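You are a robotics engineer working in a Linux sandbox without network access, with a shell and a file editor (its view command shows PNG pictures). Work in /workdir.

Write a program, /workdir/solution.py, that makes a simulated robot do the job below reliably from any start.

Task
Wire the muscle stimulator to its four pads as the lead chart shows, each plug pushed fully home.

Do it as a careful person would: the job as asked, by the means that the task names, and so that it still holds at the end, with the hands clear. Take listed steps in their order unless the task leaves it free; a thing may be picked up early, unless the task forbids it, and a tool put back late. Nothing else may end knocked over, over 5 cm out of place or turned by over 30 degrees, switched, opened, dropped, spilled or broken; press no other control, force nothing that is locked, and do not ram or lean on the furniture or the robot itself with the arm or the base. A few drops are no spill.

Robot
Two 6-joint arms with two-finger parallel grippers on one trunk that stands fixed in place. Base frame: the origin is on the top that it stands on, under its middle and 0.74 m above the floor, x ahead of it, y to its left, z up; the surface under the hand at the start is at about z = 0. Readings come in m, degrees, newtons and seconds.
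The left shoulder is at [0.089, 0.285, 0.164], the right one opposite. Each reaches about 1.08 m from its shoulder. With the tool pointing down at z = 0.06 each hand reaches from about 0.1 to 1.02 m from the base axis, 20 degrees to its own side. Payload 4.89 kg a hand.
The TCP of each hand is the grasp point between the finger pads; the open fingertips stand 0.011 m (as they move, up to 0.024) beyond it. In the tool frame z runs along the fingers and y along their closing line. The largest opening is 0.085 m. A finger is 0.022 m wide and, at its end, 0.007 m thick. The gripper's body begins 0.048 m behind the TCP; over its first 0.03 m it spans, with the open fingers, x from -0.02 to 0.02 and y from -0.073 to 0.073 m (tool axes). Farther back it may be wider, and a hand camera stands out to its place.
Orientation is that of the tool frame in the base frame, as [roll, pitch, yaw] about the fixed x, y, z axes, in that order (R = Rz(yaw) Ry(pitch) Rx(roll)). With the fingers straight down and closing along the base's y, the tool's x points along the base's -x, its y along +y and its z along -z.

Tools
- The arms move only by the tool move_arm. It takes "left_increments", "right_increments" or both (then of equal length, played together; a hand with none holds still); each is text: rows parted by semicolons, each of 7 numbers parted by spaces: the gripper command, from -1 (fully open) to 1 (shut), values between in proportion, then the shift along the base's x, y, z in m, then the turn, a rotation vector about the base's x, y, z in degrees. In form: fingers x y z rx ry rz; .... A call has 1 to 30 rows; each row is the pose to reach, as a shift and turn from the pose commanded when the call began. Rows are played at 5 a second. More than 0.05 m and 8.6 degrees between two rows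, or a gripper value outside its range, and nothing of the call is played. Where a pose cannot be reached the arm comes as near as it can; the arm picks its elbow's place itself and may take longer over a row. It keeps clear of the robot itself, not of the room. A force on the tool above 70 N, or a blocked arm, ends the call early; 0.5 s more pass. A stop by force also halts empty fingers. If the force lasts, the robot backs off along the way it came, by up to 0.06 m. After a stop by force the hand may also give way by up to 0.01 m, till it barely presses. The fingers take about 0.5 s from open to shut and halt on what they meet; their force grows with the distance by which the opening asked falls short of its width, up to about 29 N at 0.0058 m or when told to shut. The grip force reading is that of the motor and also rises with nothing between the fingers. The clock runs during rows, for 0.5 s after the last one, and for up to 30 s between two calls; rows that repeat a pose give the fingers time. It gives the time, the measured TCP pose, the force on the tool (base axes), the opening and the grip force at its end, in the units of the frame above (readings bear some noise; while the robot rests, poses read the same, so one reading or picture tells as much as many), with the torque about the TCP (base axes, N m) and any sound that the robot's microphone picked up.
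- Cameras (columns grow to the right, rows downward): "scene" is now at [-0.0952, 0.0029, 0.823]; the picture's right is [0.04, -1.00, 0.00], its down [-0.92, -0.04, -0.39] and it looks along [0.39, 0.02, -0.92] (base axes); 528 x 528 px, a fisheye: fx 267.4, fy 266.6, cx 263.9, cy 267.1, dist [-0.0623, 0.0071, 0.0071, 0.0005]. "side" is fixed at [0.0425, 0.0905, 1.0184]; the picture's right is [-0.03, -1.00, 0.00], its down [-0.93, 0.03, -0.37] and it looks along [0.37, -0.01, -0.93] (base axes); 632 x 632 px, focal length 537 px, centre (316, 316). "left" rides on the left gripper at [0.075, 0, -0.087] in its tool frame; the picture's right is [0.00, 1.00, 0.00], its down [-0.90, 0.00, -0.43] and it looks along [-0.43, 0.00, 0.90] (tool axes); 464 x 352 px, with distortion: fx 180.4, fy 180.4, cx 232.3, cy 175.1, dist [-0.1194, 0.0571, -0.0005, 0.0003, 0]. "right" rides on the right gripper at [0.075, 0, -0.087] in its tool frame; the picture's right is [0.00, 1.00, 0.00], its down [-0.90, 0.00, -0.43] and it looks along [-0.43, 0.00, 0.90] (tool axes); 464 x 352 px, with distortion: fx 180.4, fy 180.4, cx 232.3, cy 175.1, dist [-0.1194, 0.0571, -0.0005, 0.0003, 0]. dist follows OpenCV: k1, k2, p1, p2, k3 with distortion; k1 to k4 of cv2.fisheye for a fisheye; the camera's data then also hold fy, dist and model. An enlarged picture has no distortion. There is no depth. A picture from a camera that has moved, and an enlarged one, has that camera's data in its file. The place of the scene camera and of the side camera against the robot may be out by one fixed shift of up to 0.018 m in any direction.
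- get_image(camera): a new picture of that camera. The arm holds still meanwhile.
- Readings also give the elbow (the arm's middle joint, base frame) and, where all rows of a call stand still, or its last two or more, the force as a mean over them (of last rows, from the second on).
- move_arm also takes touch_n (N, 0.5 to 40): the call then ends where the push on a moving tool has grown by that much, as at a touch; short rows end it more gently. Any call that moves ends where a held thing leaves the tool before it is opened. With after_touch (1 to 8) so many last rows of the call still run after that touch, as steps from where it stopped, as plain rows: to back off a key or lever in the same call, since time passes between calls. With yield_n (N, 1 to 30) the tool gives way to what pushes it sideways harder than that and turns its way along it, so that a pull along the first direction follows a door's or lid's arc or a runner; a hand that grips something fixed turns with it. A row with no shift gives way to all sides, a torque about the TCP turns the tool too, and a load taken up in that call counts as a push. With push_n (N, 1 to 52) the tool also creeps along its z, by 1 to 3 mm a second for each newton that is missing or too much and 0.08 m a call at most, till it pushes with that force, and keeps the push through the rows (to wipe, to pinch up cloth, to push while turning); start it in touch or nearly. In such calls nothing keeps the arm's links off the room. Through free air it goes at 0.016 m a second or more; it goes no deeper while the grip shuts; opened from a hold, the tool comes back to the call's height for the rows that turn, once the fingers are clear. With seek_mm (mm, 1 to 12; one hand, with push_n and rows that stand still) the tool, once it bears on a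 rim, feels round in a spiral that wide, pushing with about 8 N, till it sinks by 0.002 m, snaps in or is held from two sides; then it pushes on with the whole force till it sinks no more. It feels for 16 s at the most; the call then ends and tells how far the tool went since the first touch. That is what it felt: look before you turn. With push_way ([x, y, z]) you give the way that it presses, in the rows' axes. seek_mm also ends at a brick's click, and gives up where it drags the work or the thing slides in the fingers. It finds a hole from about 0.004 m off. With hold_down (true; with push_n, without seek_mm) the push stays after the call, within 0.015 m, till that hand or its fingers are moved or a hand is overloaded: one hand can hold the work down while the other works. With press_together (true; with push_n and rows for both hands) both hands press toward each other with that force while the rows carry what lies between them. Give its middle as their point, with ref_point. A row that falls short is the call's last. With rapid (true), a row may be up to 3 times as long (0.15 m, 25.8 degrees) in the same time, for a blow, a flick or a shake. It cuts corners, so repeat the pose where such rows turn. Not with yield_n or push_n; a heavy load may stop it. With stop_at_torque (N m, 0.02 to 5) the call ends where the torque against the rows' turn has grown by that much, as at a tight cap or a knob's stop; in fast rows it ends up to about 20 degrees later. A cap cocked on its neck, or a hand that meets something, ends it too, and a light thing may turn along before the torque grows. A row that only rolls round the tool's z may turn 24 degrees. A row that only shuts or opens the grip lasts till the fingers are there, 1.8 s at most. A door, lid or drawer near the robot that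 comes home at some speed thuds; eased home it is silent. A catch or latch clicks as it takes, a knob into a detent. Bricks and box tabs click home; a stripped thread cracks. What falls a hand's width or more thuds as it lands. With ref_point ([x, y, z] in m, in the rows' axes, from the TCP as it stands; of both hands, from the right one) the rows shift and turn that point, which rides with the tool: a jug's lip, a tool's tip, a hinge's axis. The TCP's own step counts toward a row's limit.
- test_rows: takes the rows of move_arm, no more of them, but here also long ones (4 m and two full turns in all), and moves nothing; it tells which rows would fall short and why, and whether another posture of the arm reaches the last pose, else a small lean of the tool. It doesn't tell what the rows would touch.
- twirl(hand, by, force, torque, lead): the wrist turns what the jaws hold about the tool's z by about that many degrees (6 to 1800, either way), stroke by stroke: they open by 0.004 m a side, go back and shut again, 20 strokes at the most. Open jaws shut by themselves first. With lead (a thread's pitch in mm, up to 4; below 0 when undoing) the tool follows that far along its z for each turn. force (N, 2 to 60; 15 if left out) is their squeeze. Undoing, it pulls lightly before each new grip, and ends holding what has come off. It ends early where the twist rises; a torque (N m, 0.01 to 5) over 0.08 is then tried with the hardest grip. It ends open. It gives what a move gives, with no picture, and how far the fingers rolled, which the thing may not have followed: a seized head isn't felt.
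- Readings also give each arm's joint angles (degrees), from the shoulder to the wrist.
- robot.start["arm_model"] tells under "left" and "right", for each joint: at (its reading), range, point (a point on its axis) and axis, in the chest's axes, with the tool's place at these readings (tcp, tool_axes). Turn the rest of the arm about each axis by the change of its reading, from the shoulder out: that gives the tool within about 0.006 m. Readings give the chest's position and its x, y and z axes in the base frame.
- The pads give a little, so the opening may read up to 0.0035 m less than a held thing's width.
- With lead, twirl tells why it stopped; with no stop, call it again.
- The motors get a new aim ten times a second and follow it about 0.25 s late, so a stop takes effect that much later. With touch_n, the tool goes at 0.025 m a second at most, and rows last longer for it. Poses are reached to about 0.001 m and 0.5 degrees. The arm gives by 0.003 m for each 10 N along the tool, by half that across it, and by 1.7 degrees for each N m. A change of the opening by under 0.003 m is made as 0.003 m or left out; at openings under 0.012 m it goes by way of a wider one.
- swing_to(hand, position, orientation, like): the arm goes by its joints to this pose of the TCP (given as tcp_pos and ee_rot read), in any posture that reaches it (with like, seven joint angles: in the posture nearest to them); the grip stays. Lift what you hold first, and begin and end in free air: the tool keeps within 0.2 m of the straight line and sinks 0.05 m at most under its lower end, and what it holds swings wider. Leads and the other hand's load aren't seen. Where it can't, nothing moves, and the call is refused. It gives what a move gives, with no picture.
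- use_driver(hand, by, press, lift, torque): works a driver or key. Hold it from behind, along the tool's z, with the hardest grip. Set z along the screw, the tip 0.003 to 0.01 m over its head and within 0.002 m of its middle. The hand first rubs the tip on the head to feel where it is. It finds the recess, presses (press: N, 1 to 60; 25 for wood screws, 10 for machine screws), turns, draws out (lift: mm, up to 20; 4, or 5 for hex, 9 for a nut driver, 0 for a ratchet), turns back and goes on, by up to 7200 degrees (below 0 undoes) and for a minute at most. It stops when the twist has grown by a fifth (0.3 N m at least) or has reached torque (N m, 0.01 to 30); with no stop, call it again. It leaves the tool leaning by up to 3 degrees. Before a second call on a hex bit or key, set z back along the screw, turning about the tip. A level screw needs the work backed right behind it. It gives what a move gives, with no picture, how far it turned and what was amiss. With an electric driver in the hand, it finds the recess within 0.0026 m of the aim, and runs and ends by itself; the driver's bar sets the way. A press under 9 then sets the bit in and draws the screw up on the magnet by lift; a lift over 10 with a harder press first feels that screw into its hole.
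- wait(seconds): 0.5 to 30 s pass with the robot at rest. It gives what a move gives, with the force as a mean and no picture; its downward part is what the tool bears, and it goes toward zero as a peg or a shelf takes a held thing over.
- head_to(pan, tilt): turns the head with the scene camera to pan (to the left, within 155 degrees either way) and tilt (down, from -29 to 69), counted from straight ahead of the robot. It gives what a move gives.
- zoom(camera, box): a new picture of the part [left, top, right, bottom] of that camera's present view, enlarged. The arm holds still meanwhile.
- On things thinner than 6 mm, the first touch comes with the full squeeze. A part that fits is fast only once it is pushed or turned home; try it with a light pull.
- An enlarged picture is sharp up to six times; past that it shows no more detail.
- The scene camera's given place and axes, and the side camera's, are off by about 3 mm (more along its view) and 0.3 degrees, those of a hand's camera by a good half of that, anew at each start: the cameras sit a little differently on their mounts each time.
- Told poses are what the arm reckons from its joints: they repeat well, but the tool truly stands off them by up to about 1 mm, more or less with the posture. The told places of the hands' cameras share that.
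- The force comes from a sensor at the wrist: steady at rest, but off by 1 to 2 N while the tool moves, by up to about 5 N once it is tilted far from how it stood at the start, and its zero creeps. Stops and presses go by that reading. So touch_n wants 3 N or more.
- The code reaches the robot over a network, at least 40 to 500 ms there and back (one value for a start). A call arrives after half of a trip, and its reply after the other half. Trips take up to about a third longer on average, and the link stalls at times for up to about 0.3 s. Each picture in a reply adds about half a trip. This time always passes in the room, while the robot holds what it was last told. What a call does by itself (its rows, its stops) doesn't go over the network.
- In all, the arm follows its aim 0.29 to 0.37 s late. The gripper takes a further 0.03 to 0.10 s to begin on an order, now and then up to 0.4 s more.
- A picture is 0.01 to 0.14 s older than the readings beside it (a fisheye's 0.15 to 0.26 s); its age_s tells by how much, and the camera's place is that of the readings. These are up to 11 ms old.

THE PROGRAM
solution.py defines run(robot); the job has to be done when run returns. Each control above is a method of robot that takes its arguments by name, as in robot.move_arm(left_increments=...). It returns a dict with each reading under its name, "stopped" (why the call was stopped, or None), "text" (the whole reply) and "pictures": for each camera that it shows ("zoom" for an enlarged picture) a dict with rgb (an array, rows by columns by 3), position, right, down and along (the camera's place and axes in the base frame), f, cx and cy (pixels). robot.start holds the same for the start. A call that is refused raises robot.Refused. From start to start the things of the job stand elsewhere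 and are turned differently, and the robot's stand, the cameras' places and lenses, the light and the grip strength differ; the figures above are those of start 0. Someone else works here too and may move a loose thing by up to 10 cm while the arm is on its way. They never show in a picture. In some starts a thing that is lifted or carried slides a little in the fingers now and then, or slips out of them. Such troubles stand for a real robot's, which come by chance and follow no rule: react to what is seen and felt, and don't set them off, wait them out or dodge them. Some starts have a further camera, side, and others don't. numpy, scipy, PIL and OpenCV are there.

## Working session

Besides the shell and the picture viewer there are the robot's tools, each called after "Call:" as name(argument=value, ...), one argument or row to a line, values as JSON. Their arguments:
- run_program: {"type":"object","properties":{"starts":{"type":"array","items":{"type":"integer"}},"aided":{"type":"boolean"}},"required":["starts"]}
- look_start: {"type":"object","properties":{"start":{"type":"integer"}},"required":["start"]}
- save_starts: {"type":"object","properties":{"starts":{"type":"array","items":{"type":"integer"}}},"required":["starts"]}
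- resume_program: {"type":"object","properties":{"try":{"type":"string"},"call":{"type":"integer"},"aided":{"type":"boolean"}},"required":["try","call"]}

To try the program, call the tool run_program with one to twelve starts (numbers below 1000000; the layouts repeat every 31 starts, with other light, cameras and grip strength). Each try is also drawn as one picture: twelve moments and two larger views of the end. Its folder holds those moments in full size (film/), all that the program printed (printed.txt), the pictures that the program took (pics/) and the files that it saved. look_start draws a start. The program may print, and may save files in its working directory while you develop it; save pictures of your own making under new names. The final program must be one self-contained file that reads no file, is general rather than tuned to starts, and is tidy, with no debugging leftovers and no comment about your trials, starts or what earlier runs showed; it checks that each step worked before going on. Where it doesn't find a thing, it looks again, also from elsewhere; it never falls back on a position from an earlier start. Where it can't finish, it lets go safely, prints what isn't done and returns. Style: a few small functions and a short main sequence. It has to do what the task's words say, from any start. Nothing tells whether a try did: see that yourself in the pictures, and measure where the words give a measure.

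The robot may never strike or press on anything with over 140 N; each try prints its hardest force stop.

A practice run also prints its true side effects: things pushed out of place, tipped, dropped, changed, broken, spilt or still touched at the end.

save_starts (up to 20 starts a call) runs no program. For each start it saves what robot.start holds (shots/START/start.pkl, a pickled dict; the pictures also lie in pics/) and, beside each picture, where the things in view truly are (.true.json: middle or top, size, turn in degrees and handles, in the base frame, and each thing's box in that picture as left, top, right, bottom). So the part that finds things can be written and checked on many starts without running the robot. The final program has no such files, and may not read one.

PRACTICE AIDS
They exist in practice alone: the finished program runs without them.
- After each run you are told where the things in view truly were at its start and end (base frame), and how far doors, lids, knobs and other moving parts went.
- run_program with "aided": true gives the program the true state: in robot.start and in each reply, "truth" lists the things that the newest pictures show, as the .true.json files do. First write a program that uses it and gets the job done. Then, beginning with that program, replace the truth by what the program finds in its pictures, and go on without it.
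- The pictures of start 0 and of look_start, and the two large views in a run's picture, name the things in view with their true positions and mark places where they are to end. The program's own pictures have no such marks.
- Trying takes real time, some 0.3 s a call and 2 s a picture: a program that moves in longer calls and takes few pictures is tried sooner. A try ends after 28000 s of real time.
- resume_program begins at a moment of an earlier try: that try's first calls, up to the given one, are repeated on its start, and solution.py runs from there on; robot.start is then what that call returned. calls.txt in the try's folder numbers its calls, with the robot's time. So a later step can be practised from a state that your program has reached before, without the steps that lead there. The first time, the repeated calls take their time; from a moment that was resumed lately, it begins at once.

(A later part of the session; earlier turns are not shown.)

```bash
cd /workdir; cat src/p2_arm.py src/p3_scene.py
```

```text
# ---------------------------------------------------------------- the arms

SHOULDER, UPPER_ARM, FOREARM, SIDESTEP, WRIST, TOOL = np.array([0.06, -0.42, 0.164]), 0.425, 0.392, 0.134, 0.1, 0.242
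MIRROR = {'right': np.array([1, 1, 1]), 'left': np.array([1, -1, 1])}
LIMITS = np.array([[-160, 160], [-85, 100], [12, 163], [-58, 265], [15, 165], [-168, 168]])
OTHER = {'right': 'left', 'left': 'right'}
PARK = np.array([80, -15, 45, 30, 90, 0])
FINGERTIP, PAD_HALF = 0.0235, 0.011
LENS_PLACE, LENS_AXES = np.array([0.075, 0, -0.087]), np.array([[0, -0.9, -0.43], [1, 0, 0], [0, -0.43, 0.9]])
# Balls (x, y, z, radius) that cover the nearly shut hand and its camera, in the tool frame.
HAND_BALLS = np.array([(x, side * y, z, r) for side in (1, -1) for x, y, z, r in (
    (0.006, 0.017, 0.018, 0.005), (-0.006, 0.017, 0.018, 0.005), (0, 0.014, 0.005, 0.01), (0, 0.019, -0.01, 0.012),
    (0, 0.03, -0.03, 0.016), (0, 0.038, -0.05, 0.018), (0, 0.048, -0.07, 0.019))] + [
    (0.081, 0, -0.1, 0.026), (0.05, 0, -0.125, 0.02), (-0.016, 0, -0.06, 0.02), (0, 0, -0.1, 0.04), (0, 0, -0.14, 0.04),
    (0, 0, -0.19, 0.042)])
FINGER_BALLS = HAND_BALLS[:, 2] > 0


def ball_chain(start, end, radius, count):
    return np.c_[np.linspace(start, end, count), np.full(count, radius)]


POST_BALLS = np.vstack([ball_chain([0, 0, 0.02], [-0.1, 0, 0.8], 0.03, 20), [[0.035, 0, 0.085, 0.03]]])


def forward(hand, q):
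    """The TCP pose at these joint angles, and balls covering the arm's outer links and its base."""
    pan, lift, elbow, pitch, swing, roll = np.radians(q)
    out, side = np.array([np.cos(pan), np.sin(pan), 0]), np.array([-np.sin(pan), np.cos(pan), 0])
    joint = SHOULDER + UPPER_ARM * (np.sin(lift) * out + np.cos(lift) * UP)
    wrist = joint + FOREARM * (np.sin(lift + elbow) * out + np.cos(lift + elbow) * UP)
    slope = lift + elbow - pitch
    ahead, below = np.cos(slope) * out - np.sin(slope) * UP, -np.sin(slope) * out - np.cos(slope) * UP
    flange = wrist + SIDESTEP * side + WRIST * ahead
    z = np.sin(swing) * below + np.cos(swing) * side
    x = -np.cos(roll) * ahead - np.sin(roll) * np.cross(z, ahead)
    links = np.vstack([ball_chain(flange, flange - WRIST * ahead, 0.045, 3),
                       ball_chain(wrist + 0.07 * side, wrist - 0.013 * side, 0.045, 3),
                       ball_chain(wrist, joint, 0.045, 8), ball_chain(joint, joint + 0.147 * side, (0.058, 0.07, 0.097), 3),
                       ball_chain(joint + 0.138 * side, SHOULDER + 0.138 * side, 0.052, 8)[1:-1]])
    base = np.vstack([ball_chain(SHOULDER * [1, 1, 0], SHOULDER - 0.1 * UP, 0.075, 2),
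                      ball_chain(SHOULDER - 0.06 * UP, SHOULDER + 0.02 * UP, 0.06, 3),
                      ball_chain(SHOULDER + 0.05 * side, SHOULDER + 0.136 * side, 0.058, 4)])
    m = MIRROR[hand]
    R = np.c_[x * m, np.cross(z * m, x * m), z * m]
    return ((flange + TOOL * z) * m, R), links * np.r_[m, 1], base * np.r_[m, 1]


def hand_balls(pose):
    return np.c_[HAND_BALLS[:, :3] @ pose[1].T + pose[0], HAND_BALLS[:, 3]]


def arm_balls(hand, q):
    pose, links, base = forward(hand, q)
    return np.vstack([hand_balls(pose), links, base + [0, 0, 0, 0.003]])


def strictly(gap):
    """A gap that the robot itself keeps, where falling short counts for much more."""
    return np.minimum(gap, 6 * gap)


def arms_apart(ours, theirs):
    """The room between one arm's balls and each set of the other's; the hands may come closer than the links."""
    gaps = cdist(theirs.reshape(-1, 4)[:, :3], ours[:, :3]).reshape(-1, len(ours), len(ours)) - theirs[..., 3:] - ours[:, 3]
    gaps[:, :len(HAND_BALLS), :len(HAND_BALLS)] += 0.016
    return strictly(gaps.min((1, 2)) - 0.028)


def gaps_between(ours, theirs):
    """For each of our balls, the gap to the nearest of theirs."""
    return (cdist(ours[:, :3], theirs[:, :3]) - theirs[:, 3]).min(1) - ours[:, 3]


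def inverse(hand, pose):
    """Joint angles for a TCP pose, elbow up, or None."""
    p, x, z = (v * MIRROR[hand] for v in (pose[0], pose[1][:, 0], pose[1][:, 2]))
    flange = p - TOOL * z - SHOULDER
    if np.hypot(*flange[:2]) <= SIDESTEP:
        return None
    pan = np.arctan2(flange[1], flange[0]) - np.arcsin(SIDESTEP / np.hypot(*flange[:2]))
    out, side = np.array([np.cos(pan), np.sin(pan), 0]), np.array([-np.sin(pan), np.cos(pan), 0])
    slope = np.arctan2(-z @ out, -z[2])
    ahead = np.cos(slope) * out - np.sin(slope) * UP
    wrist = flange - SIDESTEP * side - WRIST * ahead
    cosine = (wrist @ wrist - UPPER_ARM ** 2 - FOREARM ** 2) / (2 * UPPER_ARM * FOREARM)
    if abs(cosine) > 1:
        return None
    elbow = np.arccos(cosine)
    lift = np.arctan2(wrist @ out, wrist[2]) - np.arctan2(FOREARM * np.sin(elbow), UPPER_ARM + FOREARM * cosine)
    q = np.degrees([pan, lift, elbow, lift + elbow - slope, np.arccos(np.clip(z @ side, -1, 1)),
                    np.arctan2(-x @ np.cross(z, ahead), -x @ ahead)])
    return q if ((q > LIMITS[:, 0]) & (q < LIMITS[:, 1])).all() else None


def spin(hand, pose):
    """How far the joints have turned the hand about the vertical at a pose."""
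    q = inverse(hand, pose)
    return 0 if q is None else q[0] - q[5]


def shifted(pose, by):
    return pose[0] + by, pose[1]


def between(a, b, share):
    turning = Rotation.from_matrix(b[1] @ a[1].T).as_rotvec(degrees=True)
    return a[0] + share * (b[0] - a[0]), turn(turning, share) @ a[1]


def rows_apart(a, b, step):
    return max(np.linalg.norm(a[0] - b[0]) / step, angle_of(a[1] @ b[1].T) / 7)


def straight(start, end, step):
    """Poses along a straight line, one for each row."""
    count = max(1, int(np.ceil(rows_apart(start, end, step))))
    return [between(start, end, k / count) for k in range(1, count + 1)]


def swung(hand, start, end, step):
    """Poses on the way from one set of joint angles to another, one for each row."""
    probe = [forward(hand, q)[0] for q in np.linspace(start, end, 13)]
    count = int(np.ceil(12.5 * max(rows_apart(a, b, step) for a, b in zip(probe, probe[1:]))))
    return [forward(hand, q)[0] for q in np.linspace(start, end, count + 1)[1:]]


class Arm:
    """One arm, with its latest readings, the sounds of this step, balls that cover it and the pose it was last told."""

    def __init__(self, robot, hand):
        self.robot, self.hand, self.heard = robot, hand, ''
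        self.read(robot.start)
        self.told, self.opening, self.bracing = self.pose, min(self.width, 0.085), False
        self.taken_at, self.anchor = None, None

    def read(self, reply):
        def value(name):
            return np.array(reply[f'{self.hand}_{name}'])
        self.pose = value('tcp_pos'), Rotation.from_euler('xyz', value('ee_rot'), degrees=True).as_matrix()
        self.q, self.width, self.force = np.delete(value('joint angles'), 2), value('width'), value('wrist_force')
        self.stopped = reply['stopped']
        self.heard += reply['text'].partition('heard:')[2].partition('\n')[0]
        self.balls = arm_balls(self.hand, self.q)

    def play(self, poses, at_once=20, **options):
        """Go through these poses, so many in each call; False if the arm was stopped or fell short."""
        for first in range(0, len(poses), at_once):
            part, start = poses[first:first + at_once], self.told
            rows = [[1 - self.opening / 0.0425, *(p - start[0]),
                     *Rotation.from_matrix(R @ start[1].T).as_rotvec(degrees=True)] for p, R in part]
            text = '; '.join(' '.join(f'{number:.5f}' for number in row) for row in rows)
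            try:
                self.read(self.robot.move_arm(**{f'{self.hand}_increments': text}, **options))
            except self.robot.Refused as refusal:
                raise Trouble(f'a move of the {self.hand} arm was refused: {refusal}') from refusal
            load, (p, R) = np.linalg.norm(self.force), part[-1]
            if self.stopped or np.linalg.norm(self.pose[0] - p) > 0.003 + 0.0004 * load \
                    or angle_of(self.pose[1] @ R.T) > 3 + 0.1 * load:
                self.told = self.pose
                return False
            self.told = between(part[-1], self.pose, 0.25 if load < 2.5 else 0)
        return True

    def follow(self, poses, **options):
        if not self.play(poses, **options):
            raise Trouble(f'the {self.hand} arm did not get there: {self.stopped}')

    def go(self, pose, step=0.04, **options):
        self.follow(straight(self.told, pose, step), **options)

    def grip(self, opening):
        self.opening = opening
        self.play([self.told])

    def take(self, anchor):
        """Shut the fingers on a lead whose other end is plugged in at this anchor, if any."""
        self.taken_at, self.anchor = self.pose, anchor
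        self.grip(0)

    def look(self, at=None, zoom=1.0):
        """An undistorted picture from the hand camera: all of its view, or enlarged round a point."""
        lens, (p, R) = self.robot.start['pictures'][self.hand], self.pose
        size = np.array(lens['rgb'].shape[1::-1])
        middle = size / 2
        if at is not None:
            ray = (R.T @ (at - p) - LENS_PLACE) @ LENS_AXES
            middle = np.clip(lens['f'] * ray[:2] / ray[2] + middle, size / zoom / 2, size - size / zoom / 2)
        box = np.r_[middle - size / zoom / 2, middle + size / zoom / 2]
        return self.robot.zoom(camera=self.hand, box=np.round(box).astype(int).tolist())['pictures']['zoom']


# ---------------------------------------------------------------- the scene

@dataclass
class Lead:
    """A line of the chart. Each end ('pad', 'output') that was put in is noted with how it was held.

    An end is done once it has been heard to snap in, unless it is seen to stand out by a gap afterwards.
    """
    colour: str
    output: int
    letter: str
    pad: int
    seated: dict = field(default_factory=dict)
    snapped: set = field(default_factory=set)
    gaps: dict = field(default_factory=dict)
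    landings: list = field(default_factory=list)
    setbacks: list = field(default_factory=list)
    grips_tried: list = field(default_factory=list)
    braces_tried: list = field(default_factory=list)
    snags: int = 0
    tugs: int = 0
    moved: bool = False

    def undone(self):
        return [end for end in THINGS if end not in self.snapped or self.gaps.get(end, 0) > HOME]


@dataclass
class Scene:
    """What the head camera shows. Marks are the points of the table that have a lead's colour."""
    eye: np.ndarray
    arms: dict
    leads: list
    poses: dict
    first: 'Scene' = None
    wall: float = 9.0
    clutter: np.ndarray = None
    marks: dict = field(default_factory=dict)
    cords: dict = field(default_factory=dict)
    plugs: dict = field(default_factory=dict)
    obstacles: list = field(default_factory=list)
    braces: dict = field(default_factory=dict)

    def hole(self, lead, end):
        """Where this end of the lead belongs, and the way that it goes in."""
        pose = self.poses[end]
        if end == 'pad':
            return placed(pose, PADS[lead.pad]), -UP
        return placed(pose, SOCKETS[lead.output]), heading(pose[3])

    def by_the_board(self, xy):
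        """Which places lie on the board's side of the table, and not on the stimulator's."""
        return abs(xy[..., 1] - self.poses['pad'][1]) < abs(xy[..., 1] - self.poses['output'][1])

    def seated_body(self, lead, end, length):
        hole, way = self.hole(lead, end)
        return hole - np.linspace(0.004, length, 8)[:, None] * way

    def anchor(self, lead):
        """Where the cord leaves the seated plug of a half-wired lead; None for any other lead."""
        return self.seated_body(lead, *lead.seated, BODY + SLEEVE)[-1] if len(lead.seated) == 1 else None

    def shadow(self, points):
        """The points of the table that these points hide from the head camera."""
        return (self.eye + (points - self.eye) * self.eye[2] / (self.eye[2] - points[..., 2:]))[..., :2]

    def cover(self, end):
        """The points of the table that the board or the stimulator stands on or hides."""
        box, top = SHAPES[end]
        return self.shadow(np.vstack([footprint(self.poses[end], box, z) for z in np.linspace(0, top, 5)]))

    def map_obstacles(self):
        """List what stands on the table, each as the points that it covers and its height."""
        board, case = self.poses['pad'], self.poses['output']
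        found = [(self.clutter, 0.2), (footprint(case, CASE), CASE_TOP), (footprint(board, BOARD), BOARD_TOP),
                 (np.vstack([ring(pad, 0.012, 12)[0] for pad in placed(board, PADS)]), PADS[0, 2])]
        for lead in self.leads:
            for end in lead.seated:
                body = self.seated_body(lead, end, 0.045)
                found.append((np.vstack([ring(point, PLUG_RADIUS, 6)[0] for point in body]), body[-1, 2] + PLUG_RADIUS))
        self.obstacles = [(cKDTree(points[:, :2]), top) for points, top in found if len(points)]
        self.braces = {}

    def gap_to(self, balls):
        """The least gap between these balls and what stands on the table."""
        return min((np.hypot(tree.query(balls[:, :2])[0], np.maximum(balls[:, 2] - top, 0)) - balls[:, 3]).min()
                   for tree, top in self.obstacles)


def footprint(pose, box, z=0):
    return placed(pose, at_height(grid(box[::2], box[1::2], 0.005), z).reshape(-1, 3))


def distance_to(xy, points, most=1.0):
    """How far each of the places xy lies from the nearest of the points, on the table."""
    if not len(points):
        return np.full(np.shape(xy)[:-1], most)
    tree = cKDTree(np.asarray(points)[:, :2])
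    return np.minimum(tree.query(np.asarray(xy)[..., :2], distance_upper_bound=most)[0], most)


def near(xy, points, distance):
    return distance_to(xy, points, distance) < distance


class Head:
    """The camera on the robot's head."""

    def __init__(self, robot):
        self.robot, self.lens, self.chart, self.first = robot, None, None, None
        self.shift, self.calibrated = np.zeros(3), False

    def corrected(self, pic):
        return dict(pic, position=pic['position'] + self.shift)

    def correct(self, shift):
        """Take the camera to stand off its told place by this shift, and forget what was surveyed before."""
        self.shift, self.first = shift, None
        self.lens, self.chart = self.corrected(self.lens), self.corrected(self.chart)

    def aim(self, pan):
        self.robot.head_to(pan=pan, tilt=67)
        self.lens = self.corrected(self.robot.get_image(camera='scene')['pictures']['scene'])

    def look(self, points):
        """An undistorted picture that takes in these points."""
        pixels = project(self.lens, points)
        middle, half = (pixels.min(0) + pixels.max(0)) / 2, np.ptp(pixels, axis=0).max() / 2
        box = np.clip([middle - half, middle + half], 0, self.lens['rgb'].shape[1::-1]).ravel()
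        return self.corrected(self.robot.zoom(camera='scene', box=np.round(box).astype(int).tolist())['pictures']['zoom'])

    def look_over(self, xs, ys):
        return self.look([[x, y, 0] for x in np.linspace(*xs, 3) for y in np.linspace(*ys, 3)])

    def behind_chart(self, xy):
        """Which places on the table the chart hides."""
        sheet = np.linalg.inv(chart_sheet(find_bars(self.chart)))
        spots = cv2.perspectiveTransform(project(self.chart, at_height(xy, 0)), sheet)
        return inside(spots[..., 0], spots[..., 1], (-0.3, 1.3, -2.5, 3.6))


def find_wall(view, xy):
    """The y of the dark crease at the foot of a wall to the left, if there is one."""
    profile = np.median(view[xy[:, 0, 0] > 0.25].mean(-1), 0)
    dip = (ndimage.gaussian_filter1d(profile, 12) - ndimage.gaussian_filter1d(profile, 2)) * (xy[0, :, 1] > 0.5)
    return xy[0, dip.argmax(), 1] if dip.max() > 0.1 else 9.0


def large_parts(mask, gap, area, step):
    """The parts of a mask, joined over this gap, that cover at least this area."""
    parts, _ = ndimage.label(cv2.dilate(np.uint8(mask), disc(gap, step)))
    return (np.bincount(parts.ravel(), mask.ravel())[parts] * step ** 2 > area) & (parts > 0)


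def long_parts(mask, gap, length, step):
    """The parts of a mask, joined over this gap, that reach over at least this length."""
    parts, _ = ndimage.label(cv2.dilate(np.uint8(mask), disc(gap, step)))
    spans = [np.hypot(*(np.array(parts[box].shape) * step - gap)) for box in ndimage.find_objects(parts)]
    return np.array([0, *spans])[parts] > length


def find_clutter(view, step, known):
    """Mask of whatever else stands on the table, with all that it hides."""
    edges = (ndimage.gaussian_gradient_magnitude(view.mean(-1), 0.002 / step) > 15 * step) & ~known
    edges &= large_parts(edges, 0.012, 0.0006, step)
    border = int(0.05 / step)
    closed = cv2.morphologyEx(np.pad(np.uint8(edges), border), cv2.MORPH_CLOSE, disc(0.06, step))
    closed[-border:] = closed[:, :border] = 1
    filled = ndimage.binary_fill_holes(closed)[border:-border, border:-border]
    return filled & large_parts(filled, step, 0.003, step)


def find_flats(pics):
    """Poses of the board, which takes the leads' pad ends, and of the stimulator."""
    yaws = range(-45, 46, 3)
    poses = {'pad': find_flat(pics, 'pad', (0.1, -0.3), (0.55, 0.6), yaws, 0.45),
             'output': find_flat(pics, 'output', (0.2, -0.1), (0.5, 0.7), yaws, 0.35)}
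    if any(pose is None for pose in poses.values()):
        raise Trouble('the pad board or the stimulator is not in view')
    return poses


def find_leads(scene, masks, xy, step):
    """Note the marks, the cord and the loose plugs of each lead, each spot with the height of what it lies on."""
    board = scene.shadow(footprint(scene.poses['pad'], BOARD, BOARD_TOP))
    for colour, mask in masks.items():
        mask = mask * long_parts(mask > 0.5, 0.009, 0.044, step)
        scene.marks[colour], scene.cords[colour], scene.plugs[colour] = xy[mask > 0.5], [], []
        lead = next(lead for lead in scene.leads if lead.colour == colour)
        if len(scene.marks[colour]):
            crop = ndimage.find_objects(cv2.dilate(np.uint8(mask > 0.5), disc(0.02, step)))[0]
            seated = [spot for end in lead.seated for spot in scene.shadow(scene.seated_body(lead, end, 0.05))]
            cord = find_cord(mask[crop], xy[crop], step, range(0, 180, 10), 0.015)
            slant = (scene.marks[colour].mean(0) - scene.eye[:2]) / scene.eye[2]
            plugs = find_plugs(mask[crop], xy[crop], step, range(0, 360, 10), slant)
            scene.cords[colour] = [spot for spot in cord if not near(spot, seated, 0.05) and not near(spot, plugs, 0.03)]
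            scene.plugs[colour] = [plug for plug in plugs if not near(plug, seated, 0.02)][:2 - len(lead.seated)]
            for spot in scene.cords[colour] + scene.plugs[colour]:
                spot[2] = BOARD_TOP * near(spot, board, 0.004)


def check_seats(head, scene, end, leads):
    """Measure how deep these leads' plugs sit at this end; those that are gone count as loose again."""
    pose, box = scene.poses[end], BOARD if end == 'pad' else (-0.12, 0.06, -0.11, 0.11)
    pic = head.look(footprint(pose, box, 0.04))
    scene.poses[end] = fit_flat(pic, end, pose)
    for lead in leads:
        lead.gaps[end] = seat_gap(pic, lead.colour, *scene.hole(lead, end))
        if lead.gaps[end] is None:
            del lead.gaps[end], lead.seated[end]
            lead.snapped.discard(end)
    scene.poses[end] = pose


def survey(head, arms, leads):
    """Find everything on the table; both arms have to be parked."""
    pics = [head.look_over((0.02, 0.66), (y - 0.24, y + 0.24)) for y in (-0.24, 0.22, 0.7)]
    scene, step = Scene(pics[0]['position'], arms, leads, find_flats(pics)), 0.0015
    popped = any('pop' in arm.heard for arm in arms.values())
    for end in THINGS:
        if doubtful := [lead for lead in leads if end in lead.seated and (popped or end in lead.undone())]:
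            check_seats(head, scene, end, doubtful)
    for arm in arms.values():
        arm.heard = ''
    xy = grid((0.0, -0.5), (0.66, 1.0), step)
    view = top_view(pics, at_height(xy, 0.004))
    scene.wall = find_wall(view, xy)
    bases = near(xy, scene.shadow(np.vstack([forward(hand, PARK)[2][:, :3] for hand in MIRROR])), 0.11)
    post = near(xy, scene.shadow(POST_BALLS[[0, 1, 2, -1], :3]), 0.07)
    label = near(xy, scene.shadow(footprint(scene.poses['output'], LABEL, CASE_TOP)), 0.008)
    things = near(xy, np.vstack([scene.cover(end) for end in THINGS]), 0.025)
    masks = {colour: lead_mask(view, colour, step) * ~label for colour in HUES}
    masks['blue'] *= ~near(xy, scene.shadow(np.vstack([forward(hand, PARK)[2][3:, :3] for hand in MIRROR])), 0.085)
    coloured = cv2.dilate(np.uint8(sum(masks.values()) > 0.5), disc(0.022, step)) > 0
    clutter = head.behind_chart(xy) | find_clutter(
        view, step, bases | post | things | coloured | (xy[..., 1] > scene.wall - 0.03))
    scene.clutter = xy[::4, ::4][clutter[::4, ::4]]
    scene.first = head.first = head.first or scene
    scene.clutter = np.unique(np.vstack([scene.clutter, scene.first.clutter]), axis=0)
    find_leads(scene, {colour: mask * ~clutter * (xy[..., 1] < scene.wall + 0.01) for colour, mask in masks.items()},
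               xy, step)
    scene.map_obstacles()
    return scene


def look_at_chart(head):
    """An enlarged picture of the lead chart."""
    for y in (0.15, -0.1, 0.4, -0.35):
        wide = head.look_over((0.45, 0.9), (y - 0.28, y + 0.28))
        with suppress(Trouble):
            corners = np.float32([[[-0.4, -2.5], [1.4, -2.5], [-0.4, 4], [1.4, 4]]])
            pixels = cv2.perspectiveTransform(corners, chart_sheet(find_bars(wide)))[0] - [wide['cx'], wide['cy']]
            return head.look(wide['position'] + wide['along'] * wide['f'] + pixels @ [wide['right'], wide['down']])
    raise Trouble('the lead chart is not in view')


def read_wiring(head):
    """The leads as the chart lists them, each with its output and its pad."""
    head.chart = look_at_chart(head)
    board = find_flats([head.look_over((0.02, 0.66), (y - 0.24, y + 0.24)) for y in (-0.1, 0.35)])['pad']
    letters = read_pads(head.look(footprint(board, 1.15 * np.array(BOARD))), board)
    return [Lead(colour, output, letter, letters.index(letter))
            for output, (colour, letter) in enumerate(read_chart(head.chart))]


# ---------------------------------------------------------------- keeping clear

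def clearance(scene, hand, pose, alone=False):
    """The least gap, at this pose, between the arm and the scene, itself and (unless alone) the other arm."""
    q = inverse(hand, pose)
    if q is None:
        return -1
    (_, links, base), tool = forward(hand, q), hand_balls(pose)
    balls = np.vstack([tool, links])
    own = min(gaps_between(balls[:len(tool) + 6], base).min() - 0.032, gaps_between(tool, links[8:]).min() - 0.03,
              (LIMITS[2, 1] - 4.3 - q[2]) / 200)
    gaps = [strictly(own), scene.wall - 0.005 - (balls[:, 1] + balls[:, 3]).max(), scene.gap_to(balls),
            np.subtract(*np.vstack([tool[~FINGER_BALLS], links])[:, 2:].T).min() + 0.01,
            gaps_between(balls, POST_BALLS).min()]
    if not alone:
        gaps.append(arms_apart(np.vstack([balls, base]), scene.arms[OTHER[hand]].balls)[0])
    return min(gaps)


def room(scene, hand, *poses):
    return min(clearance(scene, hand, pose) for pose in poses)


def best_of(options, gap_of, enough=0.015, least=0.002):
    """Of (cost, option) pairs, the option with the most room for its cost; None if none has room."""
    best, score = None, -np.inf
    for cost, option in sorted(options, key=lambda pair: pair[0]):
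        if enough - cost <= score:
            break
        gap = min(gap_of(option), enough)
        if gap > least and gap - cost > score:
            best, score = option, gap - cost
    return best


def ways(arm, stops):
    """(cost, joint angles) of ways through these stops: direct, raised or swung out at the ends, or round by the front."""
    for detours in product([(0, 0), (0, 10), (0, 20), (0, 35), (15, 5), (30, 15)], repeat=2):
        first, last = (q - [out, rise, 0, rise / 2, 0, 0] for q, (out, rise) in zip((stops[0], stops[-1]), detours))
        yield np.sum(detours) / 4000, [stops[0], first, *stops[1:-1], last, stops[-1]]
    ends = [forward(arm.hand, q)[0] for q in (stops[0], stops[-1])]
    for *p, (_, R) in product((0.25, 0.37, 0.5), (-0.3, -0.15, 0, 0.15), (0.2, 0.3, 0.42), ends):
        hub = np.array(p) * MIRROR[arm.hand]
        if (q := inverse(arm.hand, (hub, R))) is not None:
            yield sum(np.linalg.norm(hub - end[0]) for end in ends) / 70, [stops[0], q, stops[-1]]


def travel(arm, scene, goal, via=(), step=0.045, least=-0.005):
    """Swing the arm to a pose by the shortest way that passes everything and leaves a held lead's cord slack."""
    stops = [inverse(arm.hand, pose) for pose in (arm.told, *via, goal)]
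    stops[0] = arm.q if stops[0] is None else stops[0]
    if any(q is None for q in stops):
        raise Trouble(f'that is out of the {arm.hand} arm\'s reach')

    def path(corners):
        return [pose for a, b in zip(corners, corners[1:]) for pose in swung(arm.hand, a, b, step)] or [goal]

    def gap(corners):
        least_gap, floor = 1, min(arm.told[0][2], goal[0][2]) - 0.04
        for pose in path(corners):
            if least_gap > least and min(np.linalg.norm(pose[0] - end[0]) for end in (arm.told, goal)) > 0.03:
                slack = 1 if arm.anchor is None else CORD - np.linalg.norm(pose[0] - arm.anchor)
                least_gap = min(least_gap, clearance(scene, arm.hand, pose), pose[0][2] - floor, slack)
        return least_gap
    corners = best_of(ways(arm, stops), gap, 0.02, least)
    if corners is None:
        raise Trouble(f'the {arm.hand} arm has no clear way there')
    arm.follow(path(corners))


def park(arm, scene):
    travel(arm, scene, forward(arm.hand, PARK)[0], least=-9)
```

```bash
cd /workdir; cat src/p4_plugs.py
```

```text
# ---------------------------------------------------------------- taking a plug

GAPE, MOST_WINDING = 0.026, 240
LEANS = {'pad': (48, 42, 55, 36), 'output': (7, 16, -5, -12, -20)}


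def tool_axes(way, across, lean):
    """Tool axes with the fingers leaning from 'across' toward 'way', and the camera on that side."""
    way, side, across = plug_axes(way, across).T
    z = np.sin(np.radians(lean)) * way + np.cos(np.radians(lean)) * across
    return np.c_[np.cross(side, z), side, z]


def grasp_pose(spot, lean, behind, height):
    """TCP pose with the pads' lowest corner this far behind and above a spot."""
    R = tool_axes(heading(spot[3]), -UP, lean)
    corner = spot[:3] + height * UP - behind * heading(spot[3])
    return corner - R @ [-PAD_HALF * np.sign(lean), 0, FINGERTIP], R


def plug_grasp(plug, lean):
    """TCP pose that takes a lying plug by the rear part of its body."""
    rise, slope = PLUG_RADIUS - 0.0004, np.radians(abs(lean))
    span = min(rise / np.tan(slope), 2 * PAD_HALF * np.cos(slope)) - rise * np.tan(slope)
    return grasp_pose(plug, lean, 0.006 + max(-lean / 2000, 0) + np.sign(lean) * span / 2, 0.0004)


def planned_hold(lean):
    """The middle and the axis, in the tool frame, of a plug taken with this lean."""
    p, R = plug_grasp(np.zeros(4), lean)
    return (PLUG_RADIUS * UP - p) @ R, X @ R


def in_base(pose, hold):
    return pose[0] + pose[1] @ hold[0], pose[1] @ hold[1]


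def backed(pose, distance):
    return shifted(pose, -distance * pose[1][:, 2])


def grasp_room(scene, hand, colour, spot, grasp, opening, own):
    """The least gap round the hand as it comes down on a lead's spot, leaving out that lead within this half width."""
    gaps = [room(scene, hand, shifted(grasp, spot[2] * UP), backed(grasp, 0.045), backed(grasp, 0.09))]
    for other, marks in scene.marks.items():
        x, y, z = ((at_height(marks, spot[2] + 0.003) - grasp[0]) @ grasp[1]).T
        apart = np.max([abs(x) - PAD_HALF, abs(y) - opening / 2 - 0.007, z - FINGERTIP], 0)
        gaps.append(0.004 + 3 * apart[(abs(y) > own) | (other != colour)].min(initial=1))
    return min(gaps)


def plug_room(scene, lead, plug, hand, lean, own=0.011):
    """The room for taking a plug, also if it should prove to lie a little askew."""
    askew = [plug_grasp(plug + [0, 0, plug[2], twist], lean) for twist in (-12, 12)]
    return min(grasp_room(scene, hand, lead.colour, plug, plug_grasp(plug, lean), GAPE, own), 0.012 + room(scene, hand, *askew))


def usable_grips(scene, lead, end):
    """(cost, hand, lean of the fingers, spin at the hole) for each way in which this end can be put in, the best first."""
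    for least in (-0.001, -0.007):
        grips = [(0.001 * rank + choice[1] + 0.005 * lead.grips_tried.count((end, hand, lean)), hand, lean,
                  spin(hand, entry_pose(planned_hold(lean), *scene.hole(lead, end), choice[0], 0)))
                 for hand, (rank, lean) in product(MIRROR, enumerate(LEANS[end]))
                 if (choice := choose_across(scene, lead, end, hand, planned_hold(lean), least))]
        if grips:
            return sorted(grips)
    raise Trouble(f'its {end} is out of reach')


def winding(plug, hand, lean, final):
    """How far the hand turns from taking a plug to this final spin; too far, and the cord winds round it."""
    return abs(spin(hand, plug_grasp(plug, lean)) - final)


def setbacks_at(lead, spot):
    return sum(near(spot, [other], 0.025) for other in lead.setbacks)


def lies_well(scene, lead):
    """Whether a loose lead lies near its pad, under nothing and with nothing tall in between."""
    marks, plugs, hole = scene.marks[lead.colour], np.array(scene.plugs[lead.colour]), scene.hole(lead, 'pad')[0]
    if len(plugs) < 2 or not (near(plugs, [hole], 0.47) & scene.by_the_board(plugs)).all():
        return False
    tall = np.vstack([scene.clutter, footprint(scene.poses['output'], CASE)[:, :2]])
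    return lead.moved or not (pinned_by(scene, lead) or near(np.linspace(marks[::10], hole[:2], 20), tall, 0.012).any())


def choose_plug(scene, lead, grips):
    """(plug, end, hand, lean) for the lead's next plug, such that a loose second one can be taken after it; or None."""
    plugs, (end, *later) = scene.plugs[lead.colour], grips
    if later and not lies_well(scene, lead):
        return None

    def gap(option):
        plug, _, hand, lean = option
        second = [max(plug_room(scene, lead, other, *grip[1:3], 1) for grip in grips['output'])
                  for other in plugs if other is not plug]
        return min([plug_room(scene, lead, plug, hand, lean)] + [max(gap, 0.003) if lead.moved else gap for gap in second])
    options = []
    for plug, (cost, hand, lean, final) in product(plugs, grips[end]):
        wound, setbacks = winding(plug, hand, lean, final), setbacks_at(lead, plug)
        if setbacks < 2 and wound < MOST_WINDING:
            cost += distance_to(plug, [scene.hole(lead, end)[0]]) / 1000 + 0.004 * setbacks + max(wound - 140, 0) / 15000
            options.append((cost, (plug, end, hand, lean)))
    return best_of(options, gap)


def sight(arm, colour, spot, z, finder):
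    """Of the poses that the finder picks out in the hand camera's view, the one most like this spot."""
    step = 0.001
    xy = grid(spot[:2] - 0.06, spot[:2] + 0.06, step)
    view = top_view([arm.look(spot[:3] + z * UP, 2.2)], at_height(xy, spot[2] + z))
    found = [other + [0, 0, spot[2], 0]
             for other in finder(lead_mask(view, colour, step), xy, step, spot[3] + np.arange(-45, 46, 3))
             if near(other, [spot], 0.03)]
    if not found:
        raise Trouble(f'the {colour} lead is not where it was')
    return min(found, key=lambda other: np.linalg.norm(other[:2] - spot[:2]) + abs(other[3] - spot[3]) / 2000)


def come_down(arm, scene, grasp, leeway):
    """Lower the open fingers to a grasp; whatever lies beneath them may stop them short by this leeway."""
    if clearance(scene, arm.hand, grasp) < -0.012:
        raise Trouble('there is no room for the hand')
    arm.go(shifted(backed(grasp, 0.012), 0.01 * UP), 0.03)
    arm.play(straight(arm.told, grasp, 0.004), touch_n=6)
    if np.linalg.norm(arm.pose[0] - grasp[0]) > leeway:
        raise Trouble('something lies in the way of the fingers')


def pick_plug(arm, scene, lead, plug, lean):
    """Pick a plug off the table; gives its middle and axis in the tool frame."""
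    arm.opening = GAPE
    travel(arm, scene, backed(plug_grasp(plug, lean), 0.09))
    plug = sight(arm, lead.colour, plug, PLUG_RADIUS, find_plugs)
    come_down(arm, scene, plug_grasp(plug, lean), 0.0028)
    middle = plug[:3] + PLUG_RADIUS * UP
    pic = arm.look(middle, 4.5)
    middle, axis = fit_plug(pic, lead.colour, middle, heading(plug[3]), (0.003, 0.003, 0.003, 5, 3))
    if cord_beside(pic, middle - 0.002 * UP, axis, HUES, (0.008, 0.0125)):
        lead.setbacks.append(plug[:2])
        raise Trouble('a cord lies across its plug')
    sag = turn(Y, 0.5 + lean / 20)  # The weight of the cord turns the plug a little in the fingers.
    hold = (middle - arm.pose[0]) @ arm.pose[1] * [1, 0, 1], sag @ unit(axis @ arm.pose[1] * [1, 0, 1])
    DEBUG.append(('hold', *hold))
    arm.take(scene.anchor(lead))
    arm.go(shifted(arm.told, 0.08 * UP), 0.02)
    return check_hold(arm, lead.colour, hold)


def check_hold(arm, colour, hold):
    """How the plug sits in the fingers now."""
    if not 0.009 < arm.width < 0.0135:
        raise Trouble(f'the {colour} plug is not in the fingers')
    pic = arm.look(in_base(arm.pose, hold)[0] + 0.003 * arm.pose[1] @ hold[1], 4.5)
    middle, axis = in_base(arm.pose, hold)
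    off = (fit_plug(pic, colour, middle, axis, (0.004, 0.003, 0.0002, 0.1, 0.1))[0] - middle) @ arm.pose[1]
    aside = hold[0][1] + off[1]
    aside += finger_middle(pic, shifted(arm.pose, aside * arm.pose[1][:, 1]), arm.width)
    DEBUG.append(('aside', round(float(hold[0][1] + off[1]) * 1e3, 2), round(float(aside) * 1e3, 2), round(float(off @ hold[1]) * 1e3, 1)))
    return hold[0] * [1, 0, 1] + aside * Y + off @ hold[1] * hold[1], hold[1]


def leaving(pose):
    """Two poses that take the open fingers off a lead: backward, then upward."""
    return backed(pose, 0.05), shifted(backed(pose, 0.05), 0.07 * UP)


def let_go(arm, opening=GAPE):
    arm.grip(opening)
    arm.taken_at = arm.anchor = None
    clear, above = leaving(arm.told)
    arm.play(straight(arm.told, clear, 0.02) + straight(clear, above, 0.03))


# ---------------------------------------------------------------- plugging in

MISSES = (0, 0), (0, 1.6), (0, -1.6), (1.5, 0), (-1.5, 0), (0, 3.2), (0, -3.2)


def entry_pose(hold, hole, way, across, depth):
    """TCP pose that puts the held pin's tip this deep into a hole, with the fingers leaning to 'across'."""
    R = plug_axes(way, across) @ plug_axes(hold[1], UP).T
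    return hole + (depth - PIN - BODY / 2) * way - R @ hold[0], R


def viewpoints(hold, end, hole, way, across):
    """Poses on the way to a hole: to take in the whole thing, to aim, to come down from, and just before the hole."""
    pose = entry_pose(hold, hole, way, across, 0)
    if end == 'pad':
        return [(hole + 0.16 * UP - 0.05 * across, tool_axes(way, across, 62)),
                *(shifted(pose, z * UP) for z in (0.04, 0.025, 0.005))]
    return [shifted(pose, by) for by in (0.05 * way + 0.06 * UP - 0.08 * across, 0.025 * way + 0.068 * UP,
                                         0.046 * UP - 0.012 * way, -0.012 * way)]


def stretch(hand, pose):
    """The share of its length that the arm needs for a pose."""
    q = inverse(hand, pose)
    return 9 if q is None else np.cos(np.radians(q[2] / 2))


def can_bear(scene, hand, pose):
    """Whether the arm has room at a pose over the stimulator, also once it has come down and given way under its push."""
    if clearance(scene, hand, pose, alone=True) < 0.004:
        return False
    sunk = forward(hand, inverse(hand, pose))[1] - [0, 0, 0.045, 0]
    return min(scene.gap_to(sunk), (sunk[:, 2] - sunk[:, 3]).min()) > 0.005


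def brace_options(scene, hand):
    """Costs and poses for pressing on the stimulator with this hand, and the balls that then cover its arm."""
    if hand not in scene.braces:
        found = []
        for v, side, lean, yaw in product((-0.083, 0, 0.083), range(-120, 121, 20), (15, 35, 55, 68), (-90, 0, 90, 180)):
            R = turn(heading(side + 90), lean) @ tool_axes(heading(yaw), -UP, 0)
            pose = placed(scene.poses['output'], [0.025, v, CASE_TOP + 0.02]) - FINGERTIP * R[:, 2], R
            if stretch(hand, pose) < 0.97 and can_bear(scene, hand, pose):
                found.append((lean / 10000, pose, arm_balls(hand, inverse(hand, pose))))
        scene.braces[hand] = found
    return scene.braces[hand]


def arm_gaps(options, hand, poses):
    """For each of the other arm's options, the room that it leaves this one at these poses, also as it bears down."""
    if not options or any(inverse(hand, pose) is None for pose in poses):
        return np.array([-1])
    theirs = np.array([balls for *_, balls in options])
    return np.min([arms_apart(arm_balls(hand, inverse(hand, pose)) + [0, 0, sunk, 0], theirs)
                   for pose in poses for sunk in (0, 0.025)], 0)


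def choose_across(scene, lead, end, hand, hold, least=-0.008):
    """The way that the fingers lean to at the hole, and its cost; None if they have no room there."""
    (hole, way), taken_at = scene.hole(lead, end), scene.arms[hand].taken_at
    if end == 'pad':
        options = [(abs(a - 90) / 30000, heading(a) * MIRROR[hand]) for a in range(-90, 270, 15)]
    else:
        options = [(a ** 2 / 400000, turn(way, a) @ -UP) for a in range(-55, 56, 5)]
    if end == 'pad' and taken_at is not None:
        options = [(cost + max(abs(spin(hand, entry_pose(hold, hole, way, across, 0)) - spin(hand, taken_at)) - 140, 0) / 15000,
                    across) for cost, across in options]

    def gap(option):
        poses = [*viewpoints(hold, end, hole, way, option[0]), entry_pose(hold, hole, way, option[0], PIN)]
        free = min(room(scene, hand, *poses, *leaving(poses[-1]) * (end == 'pad')), *((0.985 - stretch(hand, pose)) / 3 for pose in poses))
        if end == 'pad' or free < least:
            return free
        return min(free, arm_gaps(brace_options(scene, OTHER[hand]), hand, poses[-2:]).max() / 2)
    choice = best_of([(cost, (across, cost)) for cost, across in options], gap, 0.008, least)
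    return choice and (choice[0], choice[1] + max(0.008 - gap(choice), 0))


def locate(scene, end, pic):
    """Find the board or the stimulator again in a picture; True if it is about where it was."""
    before = scene.poses[end]
    pose = find_flat([pic], end, before[:2] - 0.12, before[:2] + 0.12, before[3] + np.arange(-30, 31, 3), 0.3)
    if pose is None:
        raise Trouble(f'the {THINGS[end]} is not where it was')
    still = np.linalg.norm(pose[:2] - before[:2]) < 0.03 and abs(pose[3] - before[3]) < 10
    scene.poses[end] = fit_flat(pic, end, pose) if still else pose
    scene.map_obstacles()
    return still


def carry(arm, scene, lead, end, hold):
    """Bring the held plug over its hole and find the thing again there; gives the way the fingers lean to."""
    for _ in range(3):
        choice = choose_across(scene, lead, end, arm.hand, hold)
        if choice is None:
            raise Trouble('there is no room to put its plug in')
        goal, via = viewpoints(hold, end, *scene.hole(lead, end), choice[0])[0], []
        if arm.anchor is not None and np.linalg.norm(goal[0] - arm.told[0]) > 0.2:
            tops = [(at_height(arm.anchor[:2], z), goal[1]) for z in (0.38, 0.34, 0.3, 0.26, 0.22)]
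            via = [top for top in tops if clearance(scene, arm.hand, top) > 0][:1]
        travel(arm, scene, goal, via, 0.035)
        if locate(scene, end, arm.look(placed(scene.poses[end], 0.04 * UP), 1.25)):
            better = choose_across(scene, lead, end, arm.hand, hold) if end == 'output' else None
            return (better if better and better[0] @ choice[0] > 0.9 else choice)[0]
    raise Trouble(f'the {THINGS[end]} does not keep still')


def depth_of(arm, hold, hole, way):
    middle, axis = in_base(arm.pose, hold)
    return (middle + (BODY / 2 + PIN) * axis - hole) @ way


def take_aim(arm, scene, lead, end, hold, across):
    """Measure the thing from close by; gives its hole and the way in."""
    hole, way = scene.hole(lead, end)
    arm.go(viewpoints(hold, end, hole, way, across)[1], 0.03)
    middle = hole if end == 'pad' else placed(scene.poses[end], [0.01, 0, CASE_TOP])
    scene.poses[end] = fit_flat(arm.look(middle, 2 if end == 'pad' else 1.5), end, scene.poses[end])
    return scene.hole(lead, end)


def brace(scene, lead, hand, way):
    """Set the other hand over the stimulator, clear of this one; gives the force that it has to press with.

    The farther it stands beside the line of the push, the harder it has to press.
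    """
    arm, at = scene.arms[OTHER[hand]], scene.arms[hand].pose
    options, braces = [], brace_options(scene, arm.hand)
    for (cost, pose, _), gap in zip(braces, arm_gaps(braces, hand, [at, shifted(at, 0.01 * way)])):
        aside = abs(np.cross(backed(pose, -FINGERTIP)[0] - at[0], way)[2])
        tried = sum(angle_of(pose[1] @ R.T) < 35 for R in lead.braces_tried)
        options.append((cost + aside ** 2 + 0.01 * tried, (pose, gap, aside)))
    for _ in range(4):
        choice = best_of(options, lambda option: min(option[1], 0.015 + clearance(scene, arm.hand, backed(option[0], 0.06))),
                         0.025, -0.012)
        if choice is None:
            break
        arm.opening = 0.012
        try:
            travel(arm, scene, backed(choice[0], 0.06))
        except Trouble:
            options = [pair for pair in options if angle_of(pair[1][0][1] @ choice[0][1].T) > 35]
            continue
        arm.bracing = True
        lead.braces_tried.append(choice[0][1])
        arm.play(straight(arm.told, choice[0], 0.02))
        return min(32 + 130 * choice[2], 50)
    raise Trouble('there is no room to hold the stimulator')


def bear_down(arm, force):
    """Press on the stimulator's top and keep pressing."""
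    arm.play([arm.told] * 8, push_n=force, push_way=[0, 0, -1], hold_down=True)
    if arm.force[2] < force / 2:
        raise Trouble(f'the {arm.hand} hand does not bear on the stimulator')


def ease_off(arm):
    """Take the hand off the stimulator; the arm has given way by as much as it pressed."""
    arm.play(straight(arm.told, shifted(arm.told, (0.0006 * max(arm.force[2], 0) + 0.004) * UP), 0.01))
    arm.play(straight(arm.told, backed(arm.told, 0.06), 0.03))
    arm.bracing = False


def cord_in_gap(arm, hold, hole):
    """Whether a cord lies between a held plug and the pad below it, as thick in the picture as it would be there."""
    pic, step = arm.look(hole + 0.008 * UP, 4), 0.0002
    middle, axis = in_base(arm.pose, hold)
    gap = (hole - middle) @ axis - BODY / 2
    v, w = np.moveaxis(grid((-0.014, -0.008), (0.014, gap + 0.008), step), -1, 0)
    view = top_view([pic], hole + v[..., None] * arm.pose[1][:, 1] + w[..., None] * UP)
    for colour in HUES:
        mask = cv2.morphologyEx(np.uint8(tint(view, colour) > 0.4), cv2.MORPH_CLOSE, disc(0.0012, step))
        thick, bulky = (cv2.morphologyEx(mask, cv2.MORPH_OPEN, disc(width, step)) for width in (0.0024, 0.0046))
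        cord = (thick > cv2.dilate(bulky, disc(0.002, step))) & inside(v, w, (-0.0065, 0.0065, 0, gap - 0.001))
        DEBUG.append(('gap', colour, round(cord.sum() * step ** 2 * 1e6, 1)))
        if cord.sum() * step ** 2 > 7e-6:
            return True
    return False


def shed_cords(arm, scene, hold, hole, across):
    """Bring the pin down to a pad with no cord under the plug: where one gets there, sweep in from a side instead."""
    low = entry_pose(hold, hole, -UP, across, -0.0015)
    sides = [0.032 * turn(UP, a) @ across for a in (90, 0, -90, 180)]
    for side in [side for side in sides if room(scene, arm.hand, shifted(low, side)) > -0.003][:3]:
        if not cord_in_gap(arm, hold, hole):
            return
        beyond = -0.7 * side * (room(scene, arm.hand, shifted(low, -0.7 * side)) > -0.003)
        corners = [arm.told] + [shifted(low, by) for by in (0.05 * UP, 0.05 * UP + side, side, beyond, 0.003 * UP)]
        arm.follow([pose for a, b in zip(corners, corners[1:]) for pose in straight(a, b, 0.0125) + [b]])


def find_hole(arm, hold, hole, way, across, force):
    """Try the pin lightly at and round the aim; True once it enters."""
    for miss in MISSES:
        aim = hole + plug_axes(way, across)[:, 1:] @ miss / 1000
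        arm.follow([entry_pose(hold, aim, way, across, -0.0025)])
        arm.play(straight(arm.told, entry_pose(hold, aim, way, across, 0.007), 0.001), touch_n=force)
        DEBUG.append(('peck', miss, round(float(depth_of(arm, hold, hole, way)) * 1e3, 1), hold))
        if depth_of(arm, hold, hole, way) > 0.0027:
            return True
        arm.follow([entry_pose(hold, aim, way, across, -0.005)])
    return False


def push(arm, hold, hole, way, force):
    left = max(PIN - depth_of(arm, hold, hole, way), 0.002)
    arm.play(straight(arm.told, shifted(arm.told, (left + 0.009) * way), 0.0016), touch_n=force)
    if abs(arm.force @ way) > 6:
        arm.play([shifted(arm.pose, -0.0005 * way)])


def push_home(scene, lead, arm, end, hold, hole, way):
    """Push the entered plug till it snaps home, and let go; where it binds, a new grip lets it set itself straight."""
    if end == 'output':
        arm.taken_at = None
        weight = brace(scene, lead, arm.hand, way)
    for again, force in enumerate((17, 25, 32)):
        if again:
            arm.grip(0.017)
            arm.grip(0)
        if end == 'output':
            bear_down(scene.arms[OTHER[arm.hand]], weight)
        push(arm, hold, hole, way, force)
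        if end == 'pad' and depth_of(arm, hold, hole, way) < 0.0065:
            raise Trouble(f'the {lead.colour} plug stands beside its hole')
        DEBUG.append(('pushed', round(float(depth_of(arm, hold, hole, way)) * 1e3, 1), (in_base(arm.pose, hold)[0] + BODY / 2 * in_base(arm.pose, hold)[1] - hole) @ plug_axes(way, arm.pose[1][:, 2]) * 1e3))
        if 'snap' in arm.heard:
            lead.snapped.add(end)
            lead.gaps.pop(end, None)
            if depth_of(arm, hold, hole, way) > PIN - 0.001:
                break
    let_go(arm)


def plug_in(scene, lead, plug, end, hand, lean):
    """Pick up a plug and put it into this end's hole."""
    arm = scene.arms[hand]
    lead.grips_tried.append((end, hand, lean))
    hold = pick_plug(arm, scene, lead, plug, lean)
    across = carry(arm, scene, lead, end, hold)
    lead.moved = True
    for force in (6, 9):
        hole, way = take_aim(arm, scene, lead, end, hold, across)
        hold = check_hold(arm, lead.colour, hold)
        above, before = viewpoints(hold, end, hole, way, across)[2:]
        arm.follow(straight(arm.told, above, 0.03) + straight(above, before, 0.025))
        if end == 'pad':
            shed_cords(arm, scene, hold, hole, across)
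        if find_hole(arm, hold, hole, way, across, force):
            lead.seated[end] = hand, hold
            scene.map_obstacles()
            return push_home(scene, lead, arm, end, hold, hole, way)
        arm.follow([before] + straight(before, above, 0.025))
    raise Trouble(f'the {lead.colour} plug does not enter its hole')


def push_again(scene, lead, end):
    """Take hold of a plug that stands out of its hole, and push it home."""
    hand, hold = lead.seated[end]
    arm = scene.arms[hand]
    arm.opening = GAPE
    lead.setbacks.append(scene.hole(lead, end)[0][:2])
    across = carry(arm, scene, lead, end, hold)
    hole, way = take_aim(arm, scene, lead, end, hold, across)
    grasp = entry_pose(hold, hole, way, across, PIN - lead.gaps[end])
    arm.go(backed(grasp, 0.04), 0.03)
    arm.go(grasp, 0.005, touch_n=8)
    arm.grip(0)
    if not 0.009 < arm.width < 0.0165:
        raise Trouble(f'the {lead.colour} plug is not in the fingers')
    push_home(scene, lead, arm, end, hold, hole, way)
```

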